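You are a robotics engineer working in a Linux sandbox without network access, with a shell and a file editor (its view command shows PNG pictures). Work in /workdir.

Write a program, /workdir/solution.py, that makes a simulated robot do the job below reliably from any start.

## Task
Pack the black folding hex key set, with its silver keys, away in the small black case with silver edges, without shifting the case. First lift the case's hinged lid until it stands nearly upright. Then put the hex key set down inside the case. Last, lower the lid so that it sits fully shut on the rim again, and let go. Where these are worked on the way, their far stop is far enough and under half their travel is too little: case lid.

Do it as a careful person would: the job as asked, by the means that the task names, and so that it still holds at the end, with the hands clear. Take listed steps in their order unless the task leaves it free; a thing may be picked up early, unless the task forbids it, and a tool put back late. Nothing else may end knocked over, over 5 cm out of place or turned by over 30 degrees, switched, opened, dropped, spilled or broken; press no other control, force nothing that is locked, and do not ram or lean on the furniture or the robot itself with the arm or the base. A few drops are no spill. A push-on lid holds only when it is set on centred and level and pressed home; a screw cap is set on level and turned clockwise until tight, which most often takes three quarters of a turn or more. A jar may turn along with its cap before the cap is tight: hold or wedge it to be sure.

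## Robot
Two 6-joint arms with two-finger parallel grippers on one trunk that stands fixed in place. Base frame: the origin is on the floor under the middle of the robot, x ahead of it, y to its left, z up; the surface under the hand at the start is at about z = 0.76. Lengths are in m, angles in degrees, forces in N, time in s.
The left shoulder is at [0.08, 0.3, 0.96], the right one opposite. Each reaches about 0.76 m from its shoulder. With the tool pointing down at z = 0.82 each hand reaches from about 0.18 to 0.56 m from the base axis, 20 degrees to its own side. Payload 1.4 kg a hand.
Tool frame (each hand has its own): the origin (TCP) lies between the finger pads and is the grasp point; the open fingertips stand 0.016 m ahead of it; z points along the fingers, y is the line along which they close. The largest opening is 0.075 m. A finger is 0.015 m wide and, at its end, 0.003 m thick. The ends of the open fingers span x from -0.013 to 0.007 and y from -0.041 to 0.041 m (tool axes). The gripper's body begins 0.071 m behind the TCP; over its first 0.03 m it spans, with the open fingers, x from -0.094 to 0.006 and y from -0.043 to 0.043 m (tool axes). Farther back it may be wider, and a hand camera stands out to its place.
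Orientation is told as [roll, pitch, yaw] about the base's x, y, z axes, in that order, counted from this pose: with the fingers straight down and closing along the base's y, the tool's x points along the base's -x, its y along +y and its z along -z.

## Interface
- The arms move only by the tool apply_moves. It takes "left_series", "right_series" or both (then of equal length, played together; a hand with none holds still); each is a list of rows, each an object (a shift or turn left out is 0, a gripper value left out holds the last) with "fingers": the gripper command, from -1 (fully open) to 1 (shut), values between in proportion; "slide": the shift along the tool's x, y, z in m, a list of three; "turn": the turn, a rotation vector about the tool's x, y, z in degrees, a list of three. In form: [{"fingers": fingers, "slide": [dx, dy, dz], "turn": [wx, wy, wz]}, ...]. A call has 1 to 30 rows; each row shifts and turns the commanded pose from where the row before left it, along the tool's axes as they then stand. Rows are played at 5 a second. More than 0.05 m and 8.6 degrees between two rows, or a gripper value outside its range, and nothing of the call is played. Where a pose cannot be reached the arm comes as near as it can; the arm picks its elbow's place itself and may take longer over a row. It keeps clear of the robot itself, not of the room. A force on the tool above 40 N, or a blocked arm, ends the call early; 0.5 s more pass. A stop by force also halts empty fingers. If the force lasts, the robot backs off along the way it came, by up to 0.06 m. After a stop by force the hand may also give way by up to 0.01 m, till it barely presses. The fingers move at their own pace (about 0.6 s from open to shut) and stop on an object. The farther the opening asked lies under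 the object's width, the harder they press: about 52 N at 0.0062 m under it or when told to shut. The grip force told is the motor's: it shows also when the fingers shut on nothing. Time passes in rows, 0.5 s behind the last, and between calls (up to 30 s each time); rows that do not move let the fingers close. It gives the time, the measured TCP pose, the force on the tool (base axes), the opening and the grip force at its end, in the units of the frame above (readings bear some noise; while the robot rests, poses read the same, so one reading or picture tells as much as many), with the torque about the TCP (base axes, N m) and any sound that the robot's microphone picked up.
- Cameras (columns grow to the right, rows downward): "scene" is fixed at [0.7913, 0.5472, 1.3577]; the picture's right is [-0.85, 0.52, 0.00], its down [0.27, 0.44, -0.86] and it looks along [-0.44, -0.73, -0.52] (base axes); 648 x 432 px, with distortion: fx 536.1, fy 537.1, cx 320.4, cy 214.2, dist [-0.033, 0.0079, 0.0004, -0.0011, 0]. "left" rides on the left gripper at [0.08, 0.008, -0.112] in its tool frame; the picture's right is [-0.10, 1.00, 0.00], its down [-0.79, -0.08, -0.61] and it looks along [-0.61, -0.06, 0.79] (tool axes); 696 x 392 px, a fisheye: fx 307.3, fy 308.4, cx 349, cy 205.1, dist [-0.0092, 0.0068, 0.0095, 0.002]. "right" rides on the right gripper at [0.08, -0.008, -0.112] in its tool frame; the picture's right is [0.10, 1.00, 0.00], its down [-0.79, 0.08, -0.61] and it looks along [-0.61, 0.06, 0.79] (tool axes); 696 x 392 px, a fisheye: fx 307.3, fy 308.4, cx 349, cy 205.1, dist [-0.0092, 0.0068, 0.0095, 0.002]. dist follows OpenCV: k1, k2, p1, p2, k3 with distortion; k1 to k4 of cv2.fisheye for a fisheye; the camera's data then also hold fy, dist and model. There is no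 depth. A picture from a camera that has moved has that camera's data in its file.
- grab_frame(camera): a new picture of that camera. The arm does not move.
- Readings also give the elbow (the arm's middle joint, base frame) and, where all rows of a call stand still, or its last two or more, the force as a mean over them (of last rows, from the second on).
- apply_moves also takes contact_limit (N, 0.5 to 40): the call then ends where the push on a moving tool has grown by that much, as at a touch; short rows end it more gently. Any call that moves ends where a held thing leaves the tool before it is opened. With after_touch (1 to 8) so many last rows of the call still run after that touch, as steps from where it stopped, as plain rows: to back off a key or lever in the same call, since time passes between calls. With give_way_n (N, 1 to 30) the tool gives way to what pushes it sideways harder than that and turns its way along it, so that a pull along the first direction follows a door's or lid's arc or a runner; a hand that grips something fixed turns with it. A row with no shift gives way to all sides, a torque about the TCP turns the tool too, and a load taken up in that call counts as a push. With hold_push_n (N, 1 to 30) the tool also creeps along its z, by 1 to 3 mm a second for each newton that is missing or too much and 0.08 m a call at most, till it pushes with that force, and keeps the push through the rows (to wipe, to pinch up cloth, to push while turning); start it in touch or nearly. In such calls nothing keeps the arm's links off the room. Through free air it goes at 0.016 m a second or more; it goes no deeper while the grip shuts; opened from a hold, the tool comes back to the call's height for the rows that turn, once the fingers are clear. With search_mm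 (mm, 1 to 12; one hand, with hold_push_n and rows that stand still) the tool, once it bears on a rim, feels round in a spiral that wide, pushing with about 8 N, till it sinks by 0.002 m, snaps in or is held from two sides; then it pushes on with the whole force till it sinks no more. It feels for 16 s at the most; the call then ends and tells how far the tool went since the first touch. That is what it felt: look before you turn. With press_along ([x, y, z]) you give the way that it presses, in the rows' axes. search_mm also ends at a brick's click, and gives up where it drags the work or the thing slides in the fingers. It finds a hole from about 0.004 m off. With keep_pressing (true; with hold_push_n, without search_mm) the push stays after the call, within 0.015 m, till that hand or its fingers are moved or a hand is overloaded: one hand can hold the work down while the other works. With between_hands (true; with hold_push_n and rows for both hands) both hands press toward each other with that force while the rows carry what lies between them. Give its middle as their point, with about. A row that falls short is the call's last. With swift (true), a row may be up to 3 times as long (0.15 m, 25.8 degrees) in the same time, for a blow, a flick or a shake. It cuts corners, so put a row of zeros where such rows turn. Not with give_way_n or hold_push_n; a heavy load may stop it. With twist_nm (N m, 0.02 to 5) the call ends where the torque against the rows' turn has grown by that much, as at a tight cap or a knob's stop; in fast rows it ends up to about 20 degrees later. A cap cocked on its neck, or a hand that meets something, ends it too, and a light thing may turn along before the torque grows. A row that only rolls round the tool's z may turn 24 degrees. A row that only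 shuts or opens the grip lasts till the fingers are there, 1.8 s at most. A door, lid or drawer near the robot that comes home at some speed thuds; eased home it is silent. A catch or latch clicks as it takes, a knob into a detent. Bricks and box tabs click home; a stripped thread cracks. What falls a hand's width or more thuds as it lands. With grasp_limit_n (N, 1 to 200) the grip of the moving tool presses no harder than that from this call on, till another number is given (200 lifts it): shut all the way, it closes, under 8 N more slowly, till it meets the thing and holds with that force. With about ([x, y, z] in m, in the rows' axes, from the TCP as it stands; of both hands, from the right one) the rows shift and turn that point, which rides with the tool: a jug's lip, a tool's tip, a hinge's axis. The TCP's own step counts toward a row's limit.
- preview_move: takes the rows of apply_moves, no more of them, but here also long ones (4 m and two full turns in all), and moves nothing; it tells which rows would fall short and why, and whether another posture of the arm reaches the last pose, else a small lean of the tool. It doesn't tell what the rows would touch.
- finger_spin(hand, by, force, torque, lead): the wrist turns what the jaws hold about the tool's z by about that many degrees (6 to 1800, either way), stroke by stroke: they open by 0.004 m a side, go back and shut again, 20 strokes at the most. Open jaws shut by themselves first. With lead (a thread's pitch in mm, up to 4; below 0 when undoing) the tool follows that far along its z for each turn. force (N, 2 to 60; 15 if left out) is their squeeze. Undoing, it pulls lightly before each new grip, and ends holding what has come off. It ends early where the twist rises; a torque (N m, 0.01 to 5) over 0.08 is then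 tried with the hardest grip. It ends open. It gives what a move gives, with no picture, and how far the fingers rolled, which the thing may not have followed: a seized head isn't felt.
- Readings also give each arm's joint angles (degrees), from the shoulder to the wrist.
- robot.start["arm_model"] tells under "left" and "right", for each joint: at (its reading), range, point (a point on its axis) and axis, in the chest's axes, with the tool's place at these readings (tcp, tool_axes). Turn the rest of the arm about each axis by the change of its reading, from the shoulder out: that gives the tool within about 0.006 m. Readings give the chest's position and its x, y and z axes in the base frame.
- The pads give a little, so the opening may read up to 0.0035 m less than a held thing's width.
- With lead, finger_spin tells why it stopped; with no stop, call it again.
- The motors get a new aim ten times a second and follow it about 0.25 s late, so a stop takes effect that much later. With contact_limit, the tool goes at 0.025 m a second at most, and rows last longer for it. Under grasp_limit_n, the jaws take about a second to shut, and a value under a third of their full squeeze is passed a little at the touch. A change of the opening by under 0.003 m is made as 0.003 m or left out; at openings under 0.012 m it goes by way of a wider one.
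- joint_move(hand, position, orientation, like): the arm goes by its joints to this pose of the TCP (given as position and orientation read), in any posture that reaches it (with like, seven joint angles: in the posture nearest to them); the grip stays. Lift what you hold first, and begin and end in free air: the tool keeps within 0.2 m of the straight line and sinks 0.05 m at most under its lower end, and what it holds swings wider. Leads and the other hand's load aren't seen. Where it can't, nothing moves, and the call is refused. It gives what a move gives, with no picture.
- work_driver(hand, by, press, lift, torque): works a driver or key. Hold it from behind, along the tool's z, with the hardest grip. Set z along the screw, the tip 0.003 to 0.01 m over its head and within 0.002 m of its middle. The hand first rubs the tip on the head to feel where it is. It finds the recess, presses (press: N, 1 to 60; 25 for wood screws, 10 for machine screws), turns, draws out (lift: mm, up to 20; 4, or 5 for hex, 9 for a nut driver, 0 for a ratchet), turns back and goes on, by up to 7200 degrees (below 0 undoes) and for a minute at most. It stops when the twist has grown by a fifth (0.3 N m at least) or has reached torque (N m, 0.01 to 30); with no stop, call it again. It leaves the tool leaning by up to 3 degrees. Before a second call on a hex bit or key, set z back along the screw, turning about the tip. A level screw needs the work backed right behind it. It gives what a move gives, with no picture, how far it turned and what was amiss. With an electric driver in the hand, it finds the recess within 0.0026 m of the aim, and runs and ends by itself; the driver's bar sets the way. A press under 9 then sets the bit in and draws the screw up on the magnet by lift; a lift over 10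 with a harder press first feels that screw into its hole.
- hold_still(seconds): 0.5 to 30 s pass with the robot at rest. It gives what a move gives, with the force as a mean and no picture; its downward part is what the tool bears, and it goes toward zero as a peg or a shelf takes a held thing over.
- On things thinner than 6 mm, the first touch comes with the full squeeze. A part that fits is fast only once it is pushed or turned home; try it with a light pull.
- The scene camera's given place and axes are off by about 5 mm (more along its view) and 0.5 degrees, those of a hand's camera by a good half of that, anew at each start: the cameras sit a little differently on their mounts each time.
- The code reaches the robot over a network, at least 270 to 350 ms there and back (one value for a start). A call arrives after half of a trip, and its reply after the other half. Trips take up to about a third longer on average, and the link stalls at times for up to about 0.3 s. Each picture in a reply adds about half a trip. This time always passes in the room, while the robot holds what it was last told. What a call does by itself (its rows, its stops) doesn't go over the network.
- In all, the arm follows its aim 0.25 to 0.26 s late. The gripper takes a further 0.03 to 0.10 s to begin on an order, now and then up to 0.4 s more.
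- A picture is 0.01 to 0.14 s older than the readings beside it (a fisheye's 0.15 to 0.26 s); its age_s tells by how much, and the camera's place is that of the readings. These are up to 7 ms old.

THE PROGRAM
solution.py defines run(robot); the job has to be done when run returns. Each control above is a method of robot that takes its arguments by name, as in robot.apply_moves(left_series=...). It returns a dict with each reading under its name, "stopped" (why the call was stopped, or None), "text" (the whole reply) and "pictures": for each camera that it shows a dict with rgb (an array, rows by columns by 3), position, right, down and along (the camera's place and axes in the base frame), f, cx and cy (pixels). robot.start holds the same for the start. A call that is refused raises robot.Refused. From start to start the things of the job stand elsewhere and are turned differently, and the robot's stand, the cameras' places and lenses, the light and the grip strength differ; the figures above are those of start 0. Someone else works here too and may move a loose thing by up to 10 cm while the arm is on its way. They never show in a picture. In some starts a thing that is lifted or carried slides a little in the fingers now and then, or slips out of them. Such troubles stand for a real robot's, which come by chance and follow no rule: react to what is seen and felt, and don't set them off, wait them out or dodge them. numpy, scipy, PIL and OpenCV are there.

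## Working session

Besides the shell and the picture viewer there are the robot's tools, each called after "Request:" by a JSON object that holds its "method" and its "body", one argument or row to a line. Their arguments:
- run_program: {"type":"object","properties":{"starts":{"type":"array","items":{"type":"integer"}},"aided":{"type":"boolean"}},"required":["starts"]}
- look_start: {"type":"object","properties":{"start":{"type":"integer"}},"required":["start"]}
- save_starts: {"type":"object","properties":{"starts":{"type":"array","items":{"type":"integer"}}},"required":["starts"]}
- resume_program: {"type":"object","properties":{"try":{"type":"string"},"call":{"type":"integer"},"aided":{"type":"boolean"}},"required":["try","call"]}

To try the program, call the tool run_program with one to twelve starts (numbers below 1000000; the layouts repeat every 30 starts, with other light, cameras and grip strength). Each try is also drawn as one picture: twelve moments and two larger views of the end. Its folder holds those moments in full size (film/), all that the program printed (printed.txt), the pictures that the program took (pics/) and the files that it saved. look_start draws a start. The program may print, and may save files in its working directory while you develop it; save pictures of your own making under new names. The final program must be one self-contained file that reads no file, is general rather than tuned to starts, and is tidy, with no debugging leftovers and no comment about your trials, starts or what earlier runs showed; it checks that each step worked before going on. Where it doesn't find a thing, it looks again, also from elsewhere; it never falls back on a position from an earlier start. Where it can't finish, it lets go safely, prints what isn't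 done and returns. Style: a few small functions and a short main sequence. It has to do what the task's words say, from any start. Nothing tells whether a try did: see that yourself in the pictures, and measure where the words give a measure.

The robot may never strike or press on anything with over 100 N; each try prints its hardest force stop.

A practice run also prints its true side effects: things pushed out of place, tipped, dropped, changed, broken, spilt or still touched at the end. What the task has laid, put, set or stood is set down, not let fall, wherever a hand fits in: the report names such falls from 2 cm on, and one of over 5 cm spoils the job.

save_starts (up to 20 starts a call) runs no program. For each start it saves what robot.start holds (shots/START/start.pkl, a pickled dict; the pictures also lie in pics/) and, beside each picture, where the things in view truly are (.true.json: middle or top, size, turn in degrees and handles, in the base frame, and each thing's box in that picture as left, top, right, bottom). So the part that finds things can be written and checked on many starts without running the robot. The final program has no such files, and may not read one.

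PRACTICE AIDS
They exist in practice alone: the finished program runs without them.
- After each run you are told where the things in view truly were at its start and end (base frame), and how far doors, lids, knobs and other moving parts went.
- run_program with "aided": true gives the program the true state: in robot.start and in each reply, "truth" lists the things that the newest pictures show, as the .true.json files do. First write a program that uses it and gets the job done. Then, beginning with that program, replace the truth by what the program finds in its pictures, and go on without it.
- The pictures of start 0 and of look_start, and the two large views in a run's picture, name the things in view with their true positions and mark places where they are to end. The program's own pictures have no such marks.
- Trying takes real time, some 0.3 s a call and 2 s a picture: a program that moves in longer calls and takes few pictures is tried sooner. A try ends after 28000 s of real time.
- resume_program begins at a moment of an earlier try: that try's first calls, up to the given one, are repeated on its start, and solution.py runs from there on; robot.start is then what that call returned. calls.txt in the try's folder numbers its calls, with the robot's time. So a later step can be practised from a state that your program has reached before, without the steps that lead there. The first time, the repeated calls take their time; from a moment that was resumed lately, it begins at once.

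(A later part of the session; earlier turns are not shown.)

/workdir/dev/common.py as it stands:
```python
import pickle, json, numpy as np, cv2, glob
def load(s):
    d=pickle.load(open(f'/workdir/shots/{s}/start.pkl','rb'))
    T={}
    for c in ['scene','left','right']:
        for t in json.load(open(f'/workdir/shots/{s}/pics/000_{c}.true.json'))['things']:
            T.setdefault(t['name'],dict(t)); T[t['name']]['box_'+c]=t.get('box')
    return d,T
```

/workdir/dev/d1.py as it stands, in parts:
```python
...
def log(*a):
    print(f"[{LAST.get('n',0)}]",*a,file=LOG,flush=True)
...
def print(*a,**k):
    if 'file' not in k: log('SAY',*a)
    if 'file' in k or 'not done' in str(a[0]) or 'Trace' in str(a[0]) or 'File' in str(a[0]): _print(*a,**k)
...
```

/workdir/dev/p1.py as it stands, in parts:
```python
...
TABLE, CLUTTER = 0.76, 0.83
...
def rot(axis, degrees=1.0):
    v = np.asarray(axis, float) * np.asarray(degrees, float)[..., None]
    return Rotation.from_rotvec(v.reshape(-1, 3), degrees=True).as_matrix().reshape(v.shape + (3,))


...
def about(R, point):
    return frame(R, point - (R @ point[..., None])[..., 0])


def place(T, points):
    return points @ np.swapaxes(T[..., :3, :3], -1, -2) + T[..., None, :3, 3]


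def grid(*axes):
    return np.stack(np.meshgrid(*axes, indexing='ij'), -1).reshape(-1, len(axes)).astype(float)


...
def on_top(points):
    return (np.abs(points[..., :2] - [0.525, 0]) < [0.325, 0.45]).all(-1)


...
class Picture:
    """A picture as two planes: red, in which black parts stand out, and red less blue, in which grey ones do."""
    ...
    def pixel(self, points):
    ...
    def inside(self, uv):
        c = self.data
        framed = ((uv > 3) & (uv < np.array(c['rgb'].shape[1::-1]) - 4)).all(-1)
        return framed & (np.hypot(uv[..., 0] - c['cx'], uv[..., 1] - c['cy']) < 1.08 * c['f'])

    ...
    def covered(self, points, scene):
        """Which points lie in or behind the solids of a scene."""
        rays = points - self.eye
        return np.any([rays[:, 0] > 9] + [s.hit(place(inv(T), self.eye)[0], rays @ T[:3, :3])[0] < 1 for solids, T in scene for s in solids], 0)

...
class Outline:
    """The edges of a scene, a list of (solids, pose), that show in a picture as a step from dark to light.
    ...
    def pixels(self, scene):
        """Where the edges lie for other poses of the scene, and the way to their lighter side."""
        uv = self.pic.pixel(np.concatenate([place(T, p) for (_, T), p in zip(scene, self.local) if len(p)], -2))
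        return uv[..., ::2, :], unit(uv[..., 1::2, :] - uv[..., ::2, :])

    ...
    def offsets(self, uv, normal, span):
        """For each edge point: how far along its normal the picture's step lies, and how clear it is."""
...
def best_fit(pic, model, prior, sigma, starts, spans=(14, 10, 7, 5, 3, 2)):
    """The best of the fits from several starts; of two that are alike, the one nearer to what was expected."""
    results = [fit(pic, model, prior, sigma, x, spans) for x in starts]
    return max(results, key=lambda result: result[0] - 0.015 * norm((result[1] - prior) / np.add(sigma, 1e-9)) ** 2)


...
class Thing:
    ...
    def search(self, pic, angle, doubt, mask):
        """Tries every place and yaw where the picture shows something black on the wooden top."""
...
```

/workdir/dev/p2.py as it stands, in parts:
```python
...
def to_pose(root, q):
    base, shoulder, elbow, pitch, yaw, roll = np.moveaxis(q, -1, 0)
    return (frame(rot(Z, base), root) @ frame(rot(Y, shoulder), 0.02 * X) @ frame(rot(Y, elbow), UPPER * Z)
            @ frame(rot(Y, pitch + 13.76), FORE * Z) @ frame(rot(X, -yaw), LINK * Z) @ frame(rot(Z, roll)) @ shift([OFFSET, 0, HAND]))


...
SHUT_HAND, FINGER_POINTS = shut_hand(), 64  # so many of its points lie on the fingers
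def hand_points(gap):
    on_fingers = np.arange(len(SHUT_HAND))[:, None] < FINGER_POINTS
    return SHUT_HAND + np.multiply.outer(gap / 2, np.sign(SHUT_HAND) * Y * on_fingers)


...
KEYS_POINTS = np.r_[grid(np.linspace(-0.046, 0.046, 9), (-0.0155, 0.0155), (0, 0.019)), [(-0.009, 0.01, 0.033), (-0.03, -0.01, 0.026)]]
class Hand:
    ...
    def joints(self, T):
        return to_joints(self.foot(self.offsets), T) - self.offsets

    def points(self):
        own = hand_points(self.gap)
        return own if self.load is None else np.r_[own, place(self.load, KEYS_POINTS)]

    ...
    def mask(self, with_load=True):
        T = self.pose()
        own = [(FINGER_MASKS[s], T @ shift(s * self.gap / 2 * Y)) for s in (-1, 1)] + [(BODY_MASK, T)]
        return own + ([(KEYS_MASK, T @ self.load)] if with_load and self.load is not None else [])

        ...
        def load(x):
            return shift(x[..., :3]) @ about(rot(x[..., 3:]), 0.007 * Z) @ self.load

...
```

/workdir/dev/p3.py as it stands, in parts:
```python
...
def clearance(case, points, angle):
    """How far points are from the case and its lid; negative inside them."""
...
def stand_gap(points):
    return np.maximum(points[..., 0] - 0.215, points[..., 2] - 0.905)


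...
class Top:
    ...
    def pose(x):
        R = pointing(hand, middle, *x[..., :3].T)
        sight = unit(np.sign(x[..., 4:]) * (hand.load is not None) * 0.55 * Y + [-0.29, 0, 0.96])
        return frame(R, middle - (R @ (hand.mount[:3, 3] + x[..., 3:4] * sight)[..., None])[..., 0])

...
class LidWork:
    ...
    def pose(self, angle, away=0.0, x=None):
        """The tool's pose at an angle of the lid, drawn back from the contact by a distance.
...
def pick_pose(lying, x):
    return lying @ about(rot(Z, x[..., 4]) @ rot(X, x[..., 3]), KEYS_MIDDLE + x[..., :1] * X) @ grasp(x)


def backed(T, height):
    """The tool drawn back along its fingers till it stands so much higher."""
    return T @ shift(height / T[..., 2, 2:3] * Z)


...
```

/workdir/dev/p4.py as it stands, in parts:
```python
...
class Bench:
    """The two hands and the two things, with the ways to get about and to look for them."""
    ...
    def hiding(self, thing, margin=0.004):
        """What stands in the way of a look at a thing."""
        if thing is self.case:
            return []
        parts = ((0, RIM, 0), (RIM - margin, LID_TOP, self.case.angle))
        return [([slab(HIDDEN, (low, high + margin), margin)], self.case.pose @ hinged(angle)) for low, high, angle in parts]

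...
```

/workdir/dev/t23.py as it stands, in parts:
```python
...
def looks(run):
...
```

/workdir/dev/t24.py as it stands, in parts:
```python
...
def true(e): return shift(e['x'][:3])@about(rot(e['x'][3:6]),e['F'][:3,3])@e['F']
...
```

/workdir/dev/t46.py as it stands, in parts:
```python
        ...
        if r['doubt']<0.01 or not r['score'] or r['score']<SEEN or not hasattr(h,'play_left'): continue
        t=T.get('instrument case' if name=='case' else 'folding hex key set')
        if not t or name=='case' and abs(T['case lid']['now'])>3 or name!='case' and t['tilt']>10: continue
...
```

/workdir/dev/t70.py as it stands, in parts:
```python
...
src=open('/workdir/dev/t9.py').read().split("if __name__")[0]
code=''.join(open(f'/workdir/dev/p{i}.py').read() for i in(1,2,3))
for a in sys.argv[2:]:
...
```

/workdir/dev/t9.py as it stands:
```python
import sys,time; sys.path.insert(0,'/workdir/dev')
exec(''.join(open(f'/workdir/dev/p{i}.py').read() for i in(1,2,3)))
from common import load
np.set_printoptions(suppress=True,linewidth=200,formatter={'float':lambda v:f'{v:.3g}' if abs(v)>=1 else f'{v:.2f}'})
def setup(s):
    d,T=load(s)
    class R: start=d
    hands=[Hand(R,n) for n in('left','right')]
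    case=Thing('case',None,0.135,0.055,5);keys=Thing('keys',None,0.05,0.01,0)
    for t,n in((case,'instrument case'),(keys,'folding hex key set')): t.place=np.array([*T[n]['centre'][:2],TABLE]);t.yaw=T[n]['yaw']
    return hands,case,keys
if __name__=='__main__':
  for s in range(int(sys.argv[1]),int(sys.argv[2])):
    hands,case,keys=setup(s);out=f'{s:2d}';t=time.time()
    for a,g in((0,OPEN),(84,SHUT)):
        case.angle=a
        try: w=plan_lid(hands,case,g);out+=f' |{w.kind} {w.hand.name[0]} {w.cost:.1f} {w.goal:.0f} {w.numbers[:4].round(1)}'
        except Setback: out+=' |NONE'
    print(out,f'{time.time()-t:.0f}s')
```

```bash
cd /workdir && sed -n '/^\[6[0-9]\]/,/^\[110\]/p' runs/040_start316/log.txt | cut -c1-330 | grep -v "search" | sed -E 's/ hex \[.*//' | head -60; ls runs/040_start319/pics | head -8; python3 - <<'E'
import cv2,glob,numpy as np
p=sorted(glob.glob('/workdir/runs/040_start319/pics/*.png'))
a=[cv2.imread(f) for f in p if 'scene' in f][1]
b=[cv2.imread(f) for f in p if 'left' in f][1]
cv2.imwrite('/workdir/viz/a.png',np.hstack([a,cv2.resize(b,(767,432))]))
E
```

```text
[60]   move [0.8 1.0 2.5] 0.0 [2.0 -3.3 -3.2] lid 87 case [-1.3 -0.6 0.0] y0
[61] l travel [-61.0 2.0 110.0 19.0 26.0 70.0] [0.2 0.5 -0.2 -0.7 0.3 0.1] 
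[63] l case 12 q0.78 [1.4 -1.9 0.9 -0.3 -0.0 0.1 -0.1 3.1] a87.1 lid 87 case [-1.3 -0.6 0.0] y0
[63] pickplan left 3.3 [35.4 21.1 0.6 -2.0 0.0 -3.3 -45.9 14.9 -5.2 1.1]
[64] l grip 0.075 {} -> 0.075 lid 87 case [-1.3 -0.6 0.0] y0
[65] l travel [-52.0 38.0 59.0 63.0 -18.0 69.0] [-0.1 -0.7 0.5 0.2 0.3 0.3] 
[67] l hex  12 q0.76 [-4.6 -1.9 -0.2 -0.7 0.0 -0.0 -0.2 0.0] a0.0 lid 87 case [-1.3 -0.6 0.0] y0
[67] pickplan left 3.6 [34.7 14.4 0.1 0.1 0.0 -2.1 -42.3 14.6 -1.4 1.3]
[68] l grip 0.04994677893025248 {} -> 0.0499 lid 87 case [-1.3 -0.6 0.0] y0
[69] REFUSED joint_move it found no way there; nothing moved
[70] TEXT ["left hand out of reach, approached as far as the arm can: row 13 (row 13: the arm would meet the robot's body; short by 0.007 m and 5.0 degrees)"]
[70] SAY putting the hex key set in: the arm fell short
[70] pickplan left 3.9 [37.0 9.6 0.5 4.5 0.0 -0.5 -46.9 15.6 -10.5 2.3]
[71] l grip 0.075 {} -> 0.075 lid 87 case [-1.3 -0.6 0.0] y0
[72] l travel [-50.0 35.0 66.0 59.0 -22.0 76.0] [0.1 0.5 0.1 -0.2 0.6 0.2] 
[74] l hex  12 q0.78 [-1.4 -1.5 0.4 -0.2 0.0 0.1 -0.0 0.0] a0.0 lid 87 case [-1.3 -0.6 0.0] y0
[74] pickplan left 4.0 [34.8 17.3 0.5 -2.8 0.0 -4.4 -44.0 14.9 0.7 1.7]
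[75] l grip 0.04887183270054276 {} -> 0.049 lid 87 case [-1.3 -0.6 0.0] y0
[76] REFUSED joint_move it found no way there; nothing moved
[77] TEXT ["left hand out of reach, approached as far as the arm can: row 13 (row 13: the arm would meet the robot's body; short by 0.008 m and 5.0 degrees)"]
[77] SAY putting the hex key set in: the arm fell short
[77] pickplan left 4.6 [34.6 8.2 0.3 -3.3 0.0 5.2 -41.6 16.9 -4.8 0.4]
[78] l grip 0.075 {} -> 0.075 lid 87 case [-1.3 -0.6 0.0] y0
[79] l travel [-51.0 37.0 62.0 61.0 -21.0 68.0] [0.2 0.5 -0.6 0.1 0.1 0.3] 
[81] l hex  12 q0.78 [-0.2 0.2 0.3 -0.1 -0.0 -0.0 -0.0 0.0] a0.0 lid 87 case [-1.3 -0.6 0.0] y0
[81] pickplan left 4.3 [37.0 6.4 0.4 -2.3 0.0 3.7 -40.6 8.9 -11.4 -2.5]
[82] l grip 0.0490738347038259 {} -> 0.049 lid 87 case [-1.3 -0.6 0.0] y0
[83] l travel [-70.0 48.0 60.0 63.0 6.0 100.0] [-0.2 -0.7 0.9 -0.7 -0.5 -0.2] 
[85] l hex  3 q0.61 [-0.4 1.6 2.4 -0.1 -0.2 -0.3 0.0 0.0] a0.0 lid 87 case [-1.3 -0.6 0.0] y0
[87]   move [-0.8 0.5 -0.4] 49.0 [-1.1 2.2 -3.5] lid 87 case [-1.3 -0.6 0.0] y0
[89] l hex  3 q0.65 [-1.0 0.0 2.4 0.1 0.1 -0.2 0.1 0.0] a0.0 lid 87 case [-1.3 -0.6 0.0] y0
[90]   move [-0.2 -0.2 1.0] 49.0 [0.1 -0.9 1.7] lid 87 case [-1.3 -0.6 0.0] y0
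[92] l hex  3 q0.62 [-0.4 -0.0 3.5 0.2 0.0 -0.3 0.2 0.0] a0.0 lid 87 case [-1.3 -0.6 0.0] y0
[94]   move [-0.7 -0.9 -0.7] 49.0 [-1.1 3.6 -2.3] lid 87 case [-1.3 -0.6 0.0] y0
[95] l grip 0 {} -> 0.0307 lid 87 case [-1.3 -0.6 0.0] y0
[97]   move [-0.9 -0.2 -0.1] 30.7 [-1.3 5.2 -3.4] lid 87 case [-1.3 -0.6 0.0] y0
[100] l load q0.72 [-0.3 0.4 -0.2 0.2 0.5 -0.1]  lid 87 case [-1.3 -0.6 0.0] y0
[100] placing [-1.2 -41.3 11.8 -11.8 3.8] low 9 mid [-11.8 3.8 49.2]
[103] l travel [-28.0 24.0 64.0 46.0 -2.0 29.0] [0.0 -0.1 1.0 0.4 0.1 -0.0] OUT 0
[105] l case 12 q0.10 [-10.2 9.9 0.5 1.0 0.0 0.1 0.3 2.6] a89.7 lid 81 case [-13.3 32.1 0.0] y-24
[107] SAY putting the hex key set in: the case was not where it had been
[110] l load q0.65 [0.4 0.1 -1.4 -0.2 -0.8 -0.1]  lid 81 case [-13.3 32.1 0.0] y-24
000_left.json
000_left.png
000_right.json
000_right.png
000_scene.json
000_scene.png
003_scene.json
003_scene.png
```

View /workdir/viz/a.png

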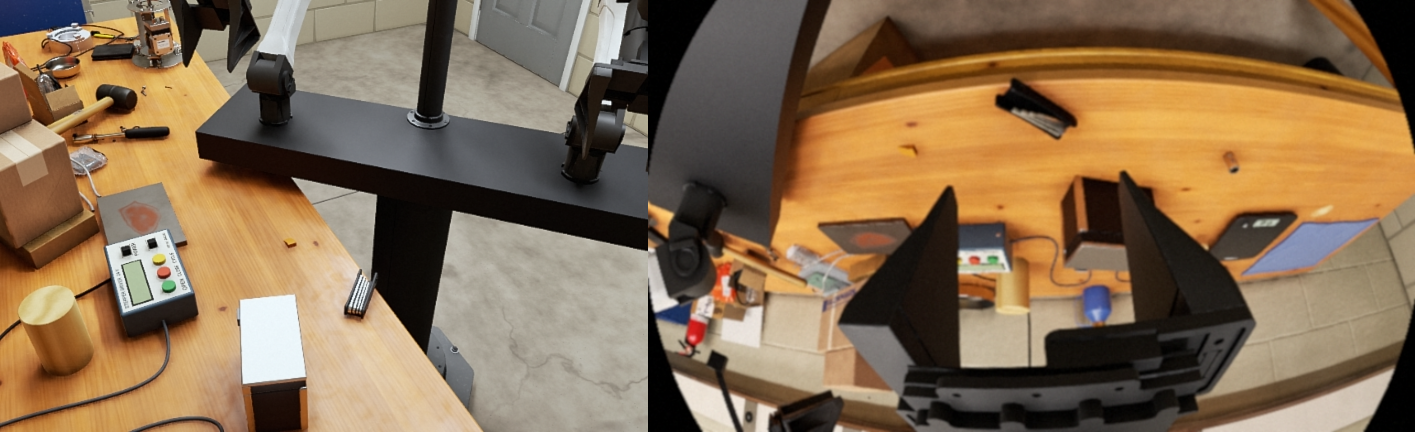

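```bash
cd /workdir && sed -n '96,107p' runs/040_start316/calls.txt; ls runs/040_start316/film runs/039_start316/pics/*.png | xargs -n1 basename | tr '\n' ' '; python3 - <<'E'
import pickle,numpy as np
np.set_printoptions(suppress=True,linewidth=200,precision=1)
J=pickle.load(open('/workdir/runs/040_start316/joints.pkl','rb'))
idx=[i for i,j in enumerate(J) if j[7]]
for j in J[idx[0]-1:idx[0]+7]: print(j[0],j[1],j[4],j[3],j[5][:3],j[7])
E
python3 - <<'E'
import cv2,glob,numpy as np
p=sorted(glob.glob('/workdir/runs/039_start316/pics/*.png'))[3:]
ims=[]
for f in p:
    im=cv2.resize(cv2.imread(f),(232,131),interpolation=cv2.INTER_AREA);cv2.putText(im,f.split('/')[-1][:5],(3,12),0,0.45,(0,255,0),1);ims.append(im)
while len(ims)%7: ims.append(ims[0]*0)
cv2.imwrite('/workdir/viz/a.png',np.vstack([np.hstack(ims[i:i+7]) for i in range(0,len(ims),7)]))
E
```

```text
96 200.9 s hold_still
97 202.8 s hold_still
98 203.1 s grab_frame
99 205.1 s joint_move
100 206.6 s joint_move
101 207.7 s joint_move
102 209.6 s hold_still
103 209.9 s grab_frame
104 212.6 s hold_still
105 212.9 s grab_frame
106 240.6 s hold_still
107 242.4 s hold_still
000_left.png 000_right.png 000_scene.png 003_scene.png 004_scene.png 005_scene.png 009_right.png 017_right.png 021_right.png 046_right.png 051_left.png 057_left.png 062_left.png 078_left.png 083_left.png 092_left.png 099_left.png 107_left.png 120_left.png 129_left.png 139_left.png 148_left.png 152_left.png 161_left.png 165_left.png 170_left.png 174_left.png 185_left.png 191_left.png 193_left.png 200_left.png 202_left.png 207_left.png 209_left.png 212_left.png 214_left.png 225_scene.png 229_left.png 237_left.png 240_left.png 268_left.png film: 00_0s.png 01_10s.png 02_35s.png 03_52s.png 04_88s.png 05_104s.png 06_146s.png 07_176s.png 08_241s.png 09_282s.png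 10_335s.png 11_387s.png left f [-69.4  51.7  63.5  54.9   7.3 100. ] [-69.5  51.8  63.4  54.7   7.3  99.9] [-1.1  3.6 -2.3] False
left f [-70.1  47.5  59.5  62.6   6.9  99.5] [-70.1  47.4  59.5  62.6   6.4  99.5] [-1.3  5.2 -3.4] True
left j [-70.2  43.4  62.3  62.7   6.4  99.5] [-70.1  44.6  62.2  62.5   6.2  99.6] [ 0.8 -2.3 -1.1] True
left j [-28.   19.9  66.5  46.   -1.6  29.1] [-28.2  20.   66.3  45.4  -1.2  29. ] [ 2.7 -1.9  2.9] True
left j [-28.   23.9  63.7  46.   -1.6  29.1] [-28.   23.8  64.6  46.4  -1.5  29.1] [-6.3  3.8 -4.9] True
left j [-21.9  29.4  58.2  44.8 -12.3  41.7] [-22.1  29.   59.1  45.3 -12.   41.4] [-3.9  1.  -1.5] True
left j [-21.9  21.1  68.7  45.3 -12.   41.4] [-21.9  22.   68.6  45.5 -11.9  41.4] [ 7.6 -2.3  1.4] True
left j [-32.6  21.6  71.4  40.7 -27.5  50.4] [-32.7  21.9  71.1  41.4 -27.5  50.3] [-2.2  1.  -1.3] True
```

View /workdir/viz/a.png

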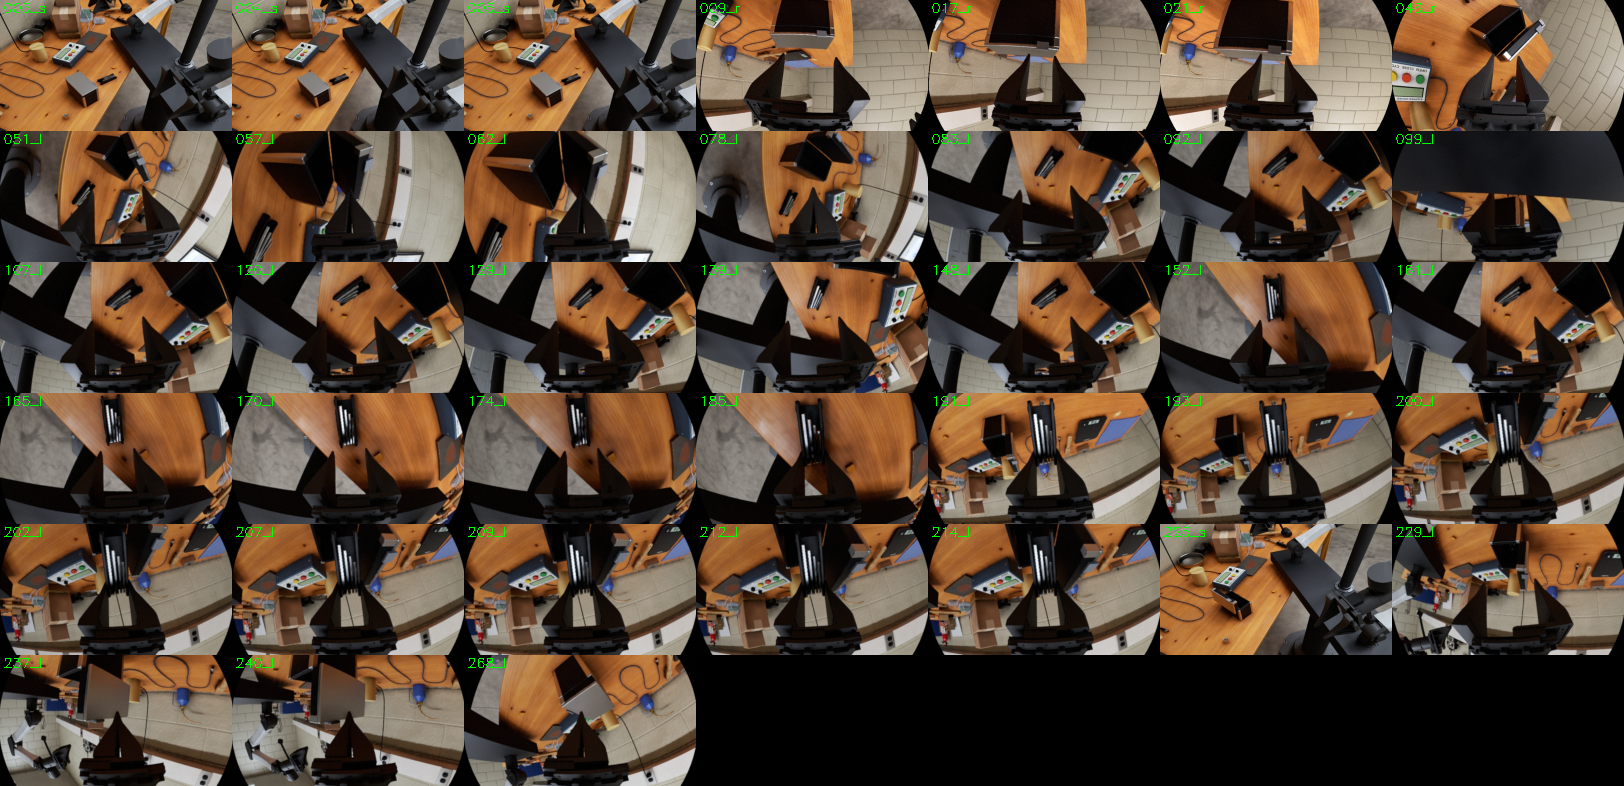

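```bash
cd /workdir && python3 - <<'E'
import cv2,glob,numpy as np
ims=[]
for f in sorted(glob.glob('/workdir/runs/039_start316/film/*.png')):
    im=cv2.imread(f);h,w=im.shape[:2];im=cv2.resize(im,(648,432))[90:400,120:480];cv2.putText(im,f.split('/')[-1],(3,16),0,0.6,(0,255,0),2)
    cv2.drawMarker(im,(110,150),(255,255,0),cv2.MARKER_CROSS,12);ims.append(im)
cv2.imwrite('/workdir/viz/a.png',np.vstack([np.hstack(ims[i:i+4]) for i in range(0,len(ims),4)]))
E
```

```text
(no output)
```

View /workdir/viz/a.png

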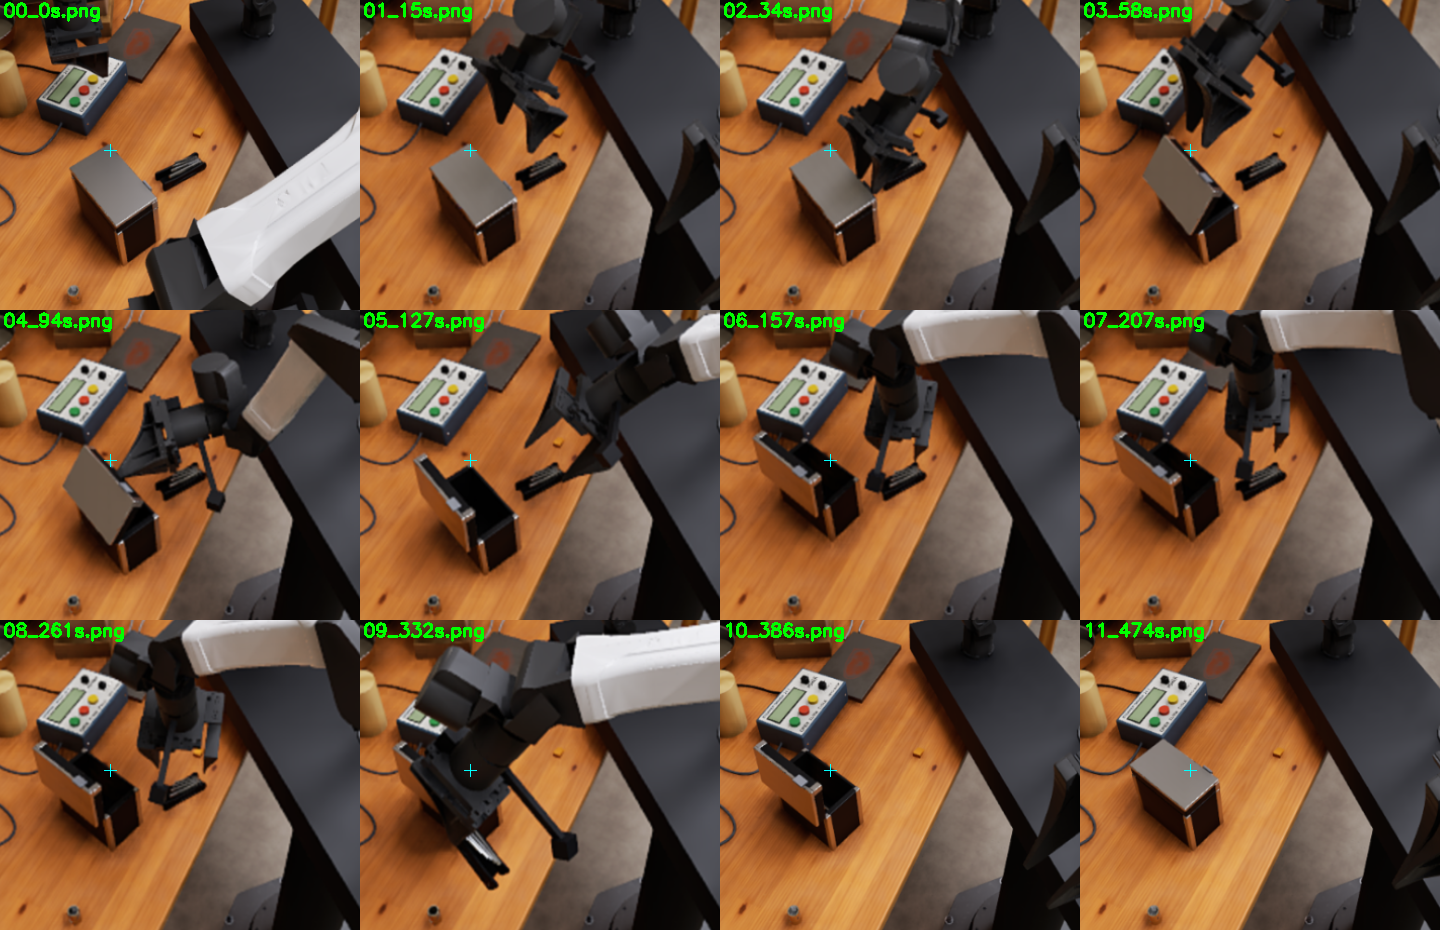

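```bash
cd /workdir/dev && cat > t71.py <<'E'
from t9 import *
import pickle
hands,case,keys=setup(16);case.angle=87
L=pickle.load(open('/workdir/runs/040_start316/looks.pkl','rb'))
rec=[r for r in L if r['n']==105][0];h=hands[0];vars(h).update({k:v for k,v in rec['hand'].items()})
print(rec['thing'],case.place,case.yaw,h.offsets)
a,b=np.array([-70.1,44.6,62.2,62.5,6.2,99.6]),np.array([-28.2,20.,66.3,45.4,-1.2,29.])
P=h.points()
for t in np.linspace(0,1,15):
    q=a+t*(b-a);at=place(h.pose(q),P);c=clearance(case,at,87);i=c.argmin()
    print(f'{t:.2f} {c.min()*1e3:.0f} pt {i} of {len(SHUT_HAND)}',P[i]*1e3,place(inv(case.pose),at[i])[0]*1e3, 'tcp',h.pose(q)[:3,3]*1e3,'stand',stand_gap(at).min()*1e3)
E
python3 t71.py; grep -h "lid [0-9]* case" ../runs/03[0-8]*/log.txt >/dev/null; python3 - <<'E'
# all jumps of the case in the logs so far, with the lid's angle before and after
import glob,re,numpy as np
for f in sorted(glob.glob('/workdir/runs/0[2-4]*/log.txt')):
    last=None
    for l in open(f):
        m=re.search(r'^\[(\d+)\] +(\S+ ?\S*).* lid (-?\d+) case \[([^]]*)\] y(-?\d+)',l)
        if not m: continue
        v=np.array(m[4].split(),float);cur=(int(m[1]),int(m[3]),v,int(m[5]),m[2])
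        if last and np.linalg.norm(v-last[2])>20: print(f.split('/')[3],last[0],cur[0],'lid',last[1],cur[1],'d',round(np.linalg.norm(v-last[2])),'yaw',cur[3]-last[3],last[4],'->',cur[4])
        last=cur
E
```

```text
('case', array([0.44, -0.04, 0.76]), np.float64(289.0983479591501), np.float64(87.08624999989942)) [0.44 -0.03 0.76] -71.0 [0.00 0.70 -0.70 -2.45 -0.67 -1.55]
0.00 78 pt 131 of 130 [81.9 -15.2 8.43] [3.98 -115 80.2] tcp [257 -102 841] stand -26.075515149985044
0.07 56 pt 133 of 130 [82 15.8 8.54] [22.6 -93.7 91.5] tcp [278 -94.1 852] stand -15.51426833249514
0.14 33 pt 132 of 130 [80 15.7 27.4] [10.4 -70.5 83.9] tcp [298 -84.7 864] stand 2.5409362369882285
0.21 12 pt 132 of 130 [80 15.7 27.4] [-3.55 -48.9 94.6] tcp [318 -74.2 875] stand 14.255209083263498
0.29 10 pt 130 of 130 [80 -15.3 27.3] [-46 -42.2 99.1] tcp [337 -62.7 887] stand 33.82794336285036
0.36 17 pt 130 of 130 [80 -15.3 27.3] [-59.2 -28 107] tcp [355 -50.3 899] stand 48.36036555157716
0.43 26 pt 130 of 130 [80 -15.3 27.3] [-72 -15.3 115] tcp [372 -37 911] stand 68.72339006236372
0.50 17 pt 132 of 130 [80 15.7 27.4] [-65.5 18.9 132] tcp [388 -23 922] stand 83.23513496105129
0.57 11 pt 136 of 130 [68.6 15.7 26.3] [-72.1 25.1 143] tcp [403 -8.4 934] stand 104.96576428817336
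0.64 7 pt 144 of 130 [45.7 15.8 23.9] [-67.6 27 159] tcp [417 6.83 947] stand 127.66030209985588
0.71 9 pt 148 of 130 [34.3 15.8 22.7] [-71.1 37 174] tcp [431 22.6 959] stand 141.058351689315
0.79 22 pt 150 of 130 [22.8 -15.2 21.4] [-77 19.4 179] tcp [443 38.8 971] stand 147.38076032412994
0.86 32 pt 150 of 130 [22.8 -15.2 21.4] [-86.2 33.9 191] tcp [455 55.5 984] stand 150.3479427002088
0.93 47 pt 150 of 130 [22.8 -15.2 21.4] [-95.7 48.1 204] tcp [466 72.6 997] stand 150.51680757384653
1.00 64 pt 150 of 130 [22.8 -15.2 21.4] [-106 62 217] tcp [476 90.1 1.01e+03] stand 148.44268907653245
022_start25 3 6 lid 0 0 d 78 yaw 0 r grip -> r case
023_start25 267 269 lid 71 71 d 75 yaw 9 r grip -> move [-0.2
023_start8 124 126 lid 75 75 d 86 yaw 4 l grip -> move [-1.3
025_start26 204 208 lid 0 0 d 73 yaw 0 r grip -> move [-1.7
025_start26 208 210 lid 0 0 d 22 yaw 0 move [-1.7 -> r case
025_start38 128 131 lid 0 0 d 92 yaw 0 l grip -> l case
026_start71 29 33 lid 0 0 d 99 yaw 0 l grip -> move [-1.3
027_start70 13 15 lid 0 0 d 50 yaw 1 r grip -> move [-0.7
029_start73 13 14 lid 0 0 d 77 yaw 1 r case -> move [-0.3
029_start76 71 74 lid 84 84 d 76 yaw -11 l grip -> l hex
034_start158 9 13 lid 0 0 d 72 yaw -1 l grip -> move [0.1
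034_start175 5 8 lid 0 0 d 86 yaw 0 r grip -> r case
038_start301 9 11 lid 0 0 d 69 yaw 0 r grip -> move [-0.5
038_start303 38 41 lid 48 47 d 77 yaw -4 r grip -> r case
040_start316 100 105 lid 87 81 d 35 yaw -24 l load -> l case
```

```bash
cd /workdir/dev && ls *.py | tr '\n' ' '; cat common.py; grep -l "\.search(" *.py | tr '\n' ' '; cat ../runs/040_start319/pics/004_scene.json | cut -c1-600; ls ../runs/040_start319/pics | head -20 | tr '\n' ' '
```

```text
arm.py build.py chk.py common.py d1.py d2.py dbg.py drop.py e.py e1.py e2.py e3.py e4.py e5.py find.py jl.py jl2.py kin.py lay.py lib0.py models.py mont.py ov.py p1.py p2.py p3.py p4.py rs.py sl.py sub.py t1.py t10.py t11.py t12.py t13.py t14.py t15.py t16.py t17.py t18.py t19.py t2.py t20.py t21.py t22.py t23.py t24.py t25.py t26.py t27.py t28.py t29.py t3.py t30.py t31.py t32.py t33.py t34.py t35.py t36.py t37.py t38.py t39.py t4.py t40.py t41.py t42.py t43.py t44.py t45.py t46.py t47.py t48.py t49.py t5.py t50.py t51.py t52.py t53.py t54.py t55.py t56.py t57.py t58.py t59.py t6.py t60.py t61.py t62.py t63.py t64.py t65.py t66.py t67.py t7.py t70.py t71.py t8.py t9.py tiles.py vis.py vw.py x1.py x2.py x3.py x4.py x5.py import pickle, json, numpy as np, cv2, glob
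def load(s):
    d=pickle.load(open(f'/workdir/shots/{s}/start.pkl','rb'))
    T={}
    for c in ['scene','left','right']:
        for t in json.load(open(f'/workdir/shots/{s}/pics/000_{c}.true.json'))['things']:
            T.setdefault(t['name'],dict(t)); T[t['name']]['box_'+c]=t.get('box')
    return d,T
p4.py rs.py sl.py t10.py t47.py t48.py t55.py vw.py {"position": [1.0136, 0.1438, 1.434], "right": [-0.339, 0.9408, 0.0], "down": [0.5861, 0.2112, -0.7822], "along": [-0.7359, -0.2652, -0.623], "f": 567.4, "cx": 320.4, "cy": 214.2, "fy": 568.4, "dist": [-0.033, 0.0079, 0.0004, -0.0011, 0], "model": "radial", "age_s": 0.111}
000_left.json 000_left.png 000_right.json 000_right.png 000_scene.json 000_scene.png 003_scene.json 003_scene.png 004_scene.json 004_scene.png 008_left.json 008_left.png 010_scene.json 010_scene.png 014_left.json 014_left.png 023_left.json 023_left.png 026_left.json 026_left.png 
```

```bash
cd /workdir/dev && cat > sb.py <<'E'
# search bench: helpers
import sys,time,json,glob,re; sys.path.insert(0,'/workdir/dev')
code=''.join(open(f'/workdir/dev/p{i}.py').read() for i in(1,2,3,4))
for a in sys.argv[1:]:
    if '=>' in a: o,n=a.split('=>');assert o in code,o;code=code.replace(o,n)
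exec(code)
from common import load
np.set_printoptions(suppress=True,linewidth=200,formatter={'float':lambda v:f'{v:.3g}' if abs(v)>=1 else f'{v:.2f}'})
def data(f):
    d=json.load(open(f[:-4]+'.json'));d['rgb']=cv2.imread(f)[:,:,::-1].copy();return d
def bench_for(s):
    d,T=load(s%30)
    class R: start=d
    b=Bench(R)
    for t,n in((b.case,'instrument case'),(b.keys,'folding hex key set')): t.place=np.array([*T[n]['centre'][:2],TABLE]);t.yaw=T[n]['yaw']
    return b
def drawn(pic,scene,size=400,text='',S=None):
    e=Outline(pic,scene);uv,normal=e.pixels(scene);off,clear=e.offsets(uv,normal,3)
    m=(uv.min(0)+uv.max(0))/2;S=min(size*0.7/np.ptp(uv,axis=0).max(),6)
    M=np.array([[S,0,size/2-m[0]*S],[0,S,size/2-m[1]*S]])
    im=cv2.warpAffine(pic.data['rgb'][:,:,::-1].copy(),M,(size,size),flags=cv2.INTER_CUBIC);im=(255*(im/255.)**0.7).astype(np.uint8)
    for a,o,c in zip(uv*S+M[:,2],off,clear): cv2.circle(im,tuple(int(round(v)) for v in a),2,(0,255,0) if c>0.5 and abs(o)<1.2 else (255,0,0),-1)
    cv2.putText(im,text,(4,14),0,0.5,(255,255,0),1);return im
E
cat > t72.py <<'E'
from sb import *
b=bench_for(319);k=b.keys;ims=[]
for f,doubt in(('040_start319/pics/004_scene.png',0.5),('039_start319/pics/004_scene.png',0.5),('040_start319/pics/008_left.png',3)):
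    pic=Picture(data('/workdir/runs/'+f));mask=b.hiding(k,0.012)
    if doubt>1:
        h=b.hands[0];h.read=np.array([-45.3,-5.7,95.1,43.9,0.2,-0.7]);pic.pose=h.pose()@h.mount;mask=h.mask()+mask
    model=k.model(lambda v:about(rot(v),pic.eye),mask)
    sc,x=k.search(pic,0,doubt,mask);print(f,sc,x);ims.append(drawn(pic,model(x),300,f'{sc:.2f}'))
    x=np.r_[k.place,k.yaw,0,0,0,0];sc,x,_=best_fit(pic,model,x,[0.02,0.02,0.002,15,doubt,doubt,doubt,0],[x+np.r_[d,0,0,0,0,0,0] for d in grid(*[(-0.02,-0.01,0,0.01,0.02)]*2)]);print(' true',sc,x);ims.append(drawn(pic,model(x),300,f'true {sc:.2f}'))
cv2.imwrite('/workdir/viz/a.png',np.hstack(ims))
E
python3 t72.py
```

```text
040_start319/pics/004_scene.png 0.4004475023484533 [0.52 -0.38 0.76 -135 -0.03 -0.02 -0.00 0.00]
 true 0.7184215869956622 [0.40 -0.01 0.76 1.09 -0.01 0.03 -0.00 0.00]
039_start319/pics/004_scene.png 0.40040295448777935 [0.52 -0.38 0.76 -135 -0.03 -0.02 -0.00 0.00]
 true 0.7180889466022513 [0.40 -0.01 0.76 1.09 -0.01 0.03 -0.00 0.00]
040_start319/pics/008_left.png 0.5492260042062306 [0.42 -0.06 0.76 -1.13 -1.35 -1.91 -0.09 0.00]
 true 0.10477473643182111 [0.40 -0.00 0.76 17.3 1 1.21 1.09 0.00]
```

View /workdir/viz/a.png

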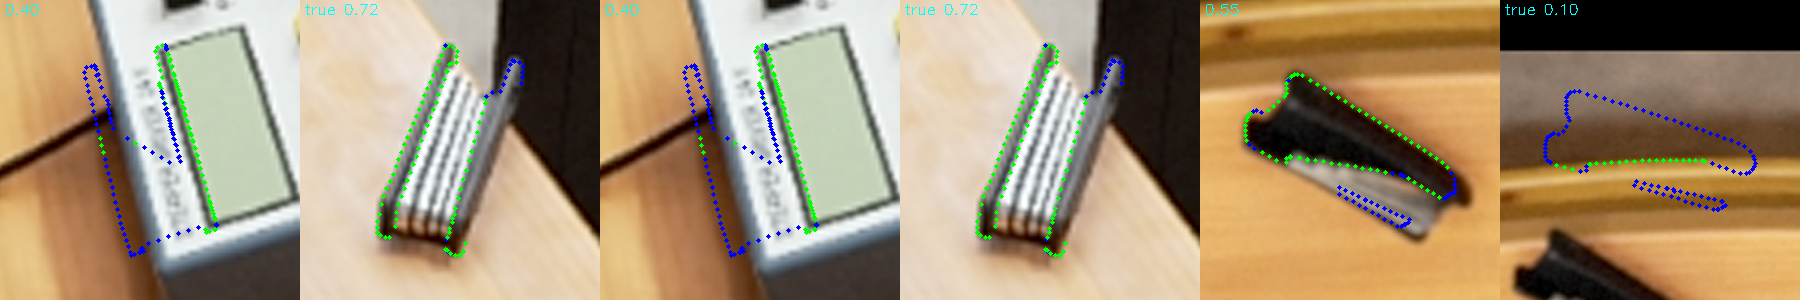

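```bash
cd /workdir/dev && cat > t73.py <<'E'
from sb import *
# per run: the filters at the true place of the set, in the first scene picture
seen=set();rows=[]
for d in sorted(glob.glob('/workdir/runs/0[2-9]*')):
    s=int(d.split('start')[1]);f=sorted(glob.glob(d+'/pics/00[3-6]_scene.png'))
    if s in seen or not f: continue
    seen.add(s);b=bench_for(s);pic=Picture(data(f[0]));k=b.keys
    uv=pic.pixel(k.place+0.015*Z).round().astype(int)
    if not pic.inside(uv): rows.append((s,f[0],'out'));print(s,'out of view');continue
    e=cv2.erode(pic.planes[0],np.ones((15,15)))[uv[1],uv[0]];lim=0.3*np.median(pic.planes[0])+15;w=cv2.blur(pic.wood,(80,80))[uv[1],uv[0]]
    uc=pic.pixel(b.case.place+0.04*Z).round().astype(int);wc=cv2.blur(pic.wood,(165,165))[min(uc[1],431),uc[0]]
    if e>0.6*lim or w<0.45 or wc<0.4: print(s,s%30,f'dark {e:.0f}/{lim:.0f} wood {w:.2f} case wood {wc:.2f}')
    rows.append((s,f[0]))
print(len(rows));json.dump(rows,open('scenes.json','w'))
E
python3 t73.py
```

```text
20 20 dark 54/64 wood 0.81 case wood 0.62
80 20 dark 82/60 wood 0.82 case wood 0.62
86 26 dark 64/65 wood 0.59 case wood 0.67
88 28 dark 52/73 wood 0.85 case wood 0.80
62 2 dark 79/83 wood 0.46 case wood 0.62
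76 16 dark 5/59 wood 0.87 case wood 0.38
87 27 dark 42/60 wood 0.40 case wood 0.51
89 29 dark 55/67 wood 0.85 case wood 0.64
109 19 dark 64/58 wood 0.86 case wood 0.70
122 2 dark 69/66 wood 0.86 case wood 0.64
130 10 dark 56/62 wood 0.50 case wood 0.45
131 11 dark 41/58 wood 0.73 case wood 0.70
140 20 dark 66/59 wood 0.81 case wood 0.58
145 25 dark 60/72 wood 0.59 case wood 0.46
170 20 dark 74/64 wood 0.79 case wood 0.61
188 8 dark 49/65 wood 0.83 case wood 0.67
203 23 dark 66/77 wood 0.44 case wood 0.55
218 8 dark 46/56 wood 0.80 case wood 0.56
311 11 dark 46/64 wood 0.74 case wood 0.77
315 15 dark 54/66 wood 0.86 case wood 0.62
319 19 dark 77/64 wood 0.36 case wood 0.59
91
```

```bash
cd /workdir/dev && cat > t74.py <<'E'
from sb import *
part=int(sys.argv[1]);rows=json.load(open('scenes.json'))[part::2];out=[];tt=[]
for s,f,*_ in rows:
    b=bench_for(s);pic=Picture(data(f));k=b.keys;true,yaw=k.place.copy(),k.yaw;mask=b.hiding(k,0.012);t=time.time()
    sc,x=k.search(pic,0,0.5,mask);tt.append(time.time()-t);ok=x is not None and norm(x[:2]-true[:2])<0.025
    k.may_be=lambda at:on_top(at)&(norm((at-true)[...,:2],axis=-1)>0.07)
    f2,x2=k.search(pic,0,0.5,mask)
    hid=pic.covered(place(k.pose,KEYS_POINTS),mask).mean()
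    out.append((s,sc,ok,f2,hid))
    if not ok or sc<0.72 or f2>0.55: print(s,s%30,f'{sc:.2f}',ok,f'false {f2:.2f}',x2[:2] if x2 is not None else '',f'hidden {hid:.1f}',flush=True)
print('time',np.mean(tt),max(tt))
E
export OMP_NUM_THREADS=1 OPENBLAS_NUM_THREADS=1; for v in "0.3 * np.median(pic.planes[0]) + 15=>0.6 * np.median(pic.planes[0]) + 15"; do (python3 t74.py 0 "$v" > /tmp/a.txt &  python3 t74.py 1 "$v" > /tmp/b.txt; wait); sort -k2 -n /tmp/a.txt /tmp/b.txt; done
```

```text
302 2 0.93 True false 0.65 [0.55 -0.34] hidden 0.0
time 3.597310745197794 7.961078882217407
time 3.6597787698109943 8.262404918670654
65 5 0.57 True false 0.52 [0.83 0.08] hidden 0.0
100 10 0.87 False false 0.34 [0.53 -0.34] hidden 0.3
103 13 0.60 True false 0.48 [0.56 -0.32] hidden 0.4
313 13 0.55 True false 0.44 [0.55 -0.33] hidden 0.3
74 14 0.27 False false 0.30 [0.84 0.08] hidden 0.7
76 16 0.66 True false 0.40 [0.69 -0.11] hidden 0.0
317 17 0.71 True false 0.77 [0.53 -0.42] hidden 0.2
78 18 0.92 True false 0.65 [0.65 -0.23] hidden 0.0
319 19 0.71 True false 0.42 [0.53 -0.29] hidden 0.0
203 23 0.40 True false 0.30 [0.28 -0.07] hidden 0.5
55 25 0.42 False false 0.42 [0.57 -0.28] hidden 0.6
86 26 0.37 False false 0.37 [0.50 -0.29] hidden 0.8
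87 27 0.30 False false 0.30 [0.32 -0.02] hidden 0.8
```

```bash
cd /workdir/dev && cat > t75.py <<'E'
from t9 import *
import pickle,glob
rows=[]
for d in sorted(glob.glob('/workdir/runs/0[2-9]*/joints.pkl')):
    s=int(d.split('start')[1].split('/')[0]);hs={h.name:h for h in setup(s%30)[0]}
    for j in pickle.load(open(d,'rb')):
        h=hs[j[0]];at=place(to_pose(h.root,j[2]),hand_points(j[6]));g=stand_gap(at);i=g.argmin()
        if g[i]<0.004: rows.append((g[i],d.split('/')[3],j[0][0]+j[1],i,at[i],j[2]))
rows.sort(key=lambda r:r[0]);seen=set()
for r in rows:
    if (r[1],r[2]) in seen: continue
    seen.add((r[1],r[2]));print(f'{r[0]*1e3:.0f}',r[1],r[2],r[3],r[4]*1e3,r[5])
    if len(seen)>12: break
hands,case,keys=setup(16);h=hands[0];h.offsets=np.array([0,.7,-.7,-2.45,-.67,-1.55]);keys.place=keys.place+[0,-0.008,0]
for x in([34.7,14.4,0.1,0.1,0],[34.8,17.3,.5,-2.8,0],[37,6.4,.4,-2.3,0]):
    x=np.array(x)*[1e-3,1,1,1,1];q=h.joints(backed(pick_pose(keys.pose,x),0.05));at=place(to_pose(h.root,q),hand_points(0.05));g=stand_gap(at);i=g.argmin();print(x,q,f'{g[i]*1e3:.0f}',i,at[i]*1e3)
print([ (s,load(s)[0]['chest position']) for s in (0,16,19)])
E
python3 t75.py; grep -h "TEXT" ../runs/0[2-9]*/log.txt | grep -o "the arm would meet [a-z' ]*\|a joint[a-z' ]*" | sort | uniq -c; grep -l "robot's body" ../runs/*/log.txt | cut -d/ -f3 | tr '\n' ' '; echo; grep -l "other arm" ../runs/*/log.txt | cut -d/ -f3 | tr '\n' ' '; echo; grep -c REFUSED ../runs/03[4-9]*/log.txt | grep -v ":0" | cut -d/ -f3,4 | tr '\n' ' '
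```

```text
-44 032_start106 lf 64 [171 -74.3 851] [-70.8 52.7 60.6 60 13.7 99.5]
-43 040_start316 lf 64 [172 -82.7 852] [-69.5 51.1 62.7 54.9 7.22 100]
-43 029_start76 lf 64 [172 -58.5 836] [-67.3 42.7 81.6 35.6 2.66 103]
-37 032_start106 lj 64 [178 -104 866] [-72.2 52 55.8 58.9 20.2 93.7]
-27 040_start316 lj 52 [184 -73.4 878] [-69.9 47.6 59.7 62.7 6.46 100]
-23 029_start76 lj 52 [192 -54.6 874] [-66.8 36.8 77.7 45 1.91 103]
-21 030_start89 rf 127 [194 13.7 880] [48.7 26.1 102 7.26 -19 42.8]
-18 030_start89 rj 125 [193 -33.5 887] [49.4 23.5 102 9.62 -19.8 43.7]
-11 038_start302 rj 127 [204 -12.8 893] [46.3 22.8 101 14.1 -23.3 38.5]
-8 038_start302 rf 125 [205 -62.9 897] [46.3 21.6 101 14.3 -23.1 38.4]
1 029_start76 rf 127 [214 -58.2 906] [45.7 16.7 105 5.1 -18 17.5]
1 032_start106 rf 127 [215 -55.8 906] [45.8 17 104 5.29 -18.4 17.8]
4 040_start316 rf 127 [219 -52.6 908] [45.9 17.4 103 5.63 -18.8 17.6]
[0.03 14.4 0.10 0.10 0.00] [-72.9 45.9 65.4 56.3 15 95.8] -38 52 [177 -73.4 863]
[0.03 17.3 0.50 -2.8 0.00] [-74.3 49.4 59.8 61.5 18.1 94.4] -41 52 [174 -79.1 863]
[0.04 6.4 0.40 -2.3 0.00] [-69.5 48.7 57.9 63.6 7.31 99.1] -26 52 [189 -75.5 877]
[(0, [-0.0001, 0.0, 0.96]), (16, [0.0001, -0.0001, 0.96]), (19, [-0.0002, 0.0001, 0.9601])]
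      2 the arm would meet the other arm
      2 the arm would meet the robot's body
017_start0 040_start316 
015_start8 030_start82 040_start312 
034_start173/log.txt:1 038_start303/log.txt:1 
```

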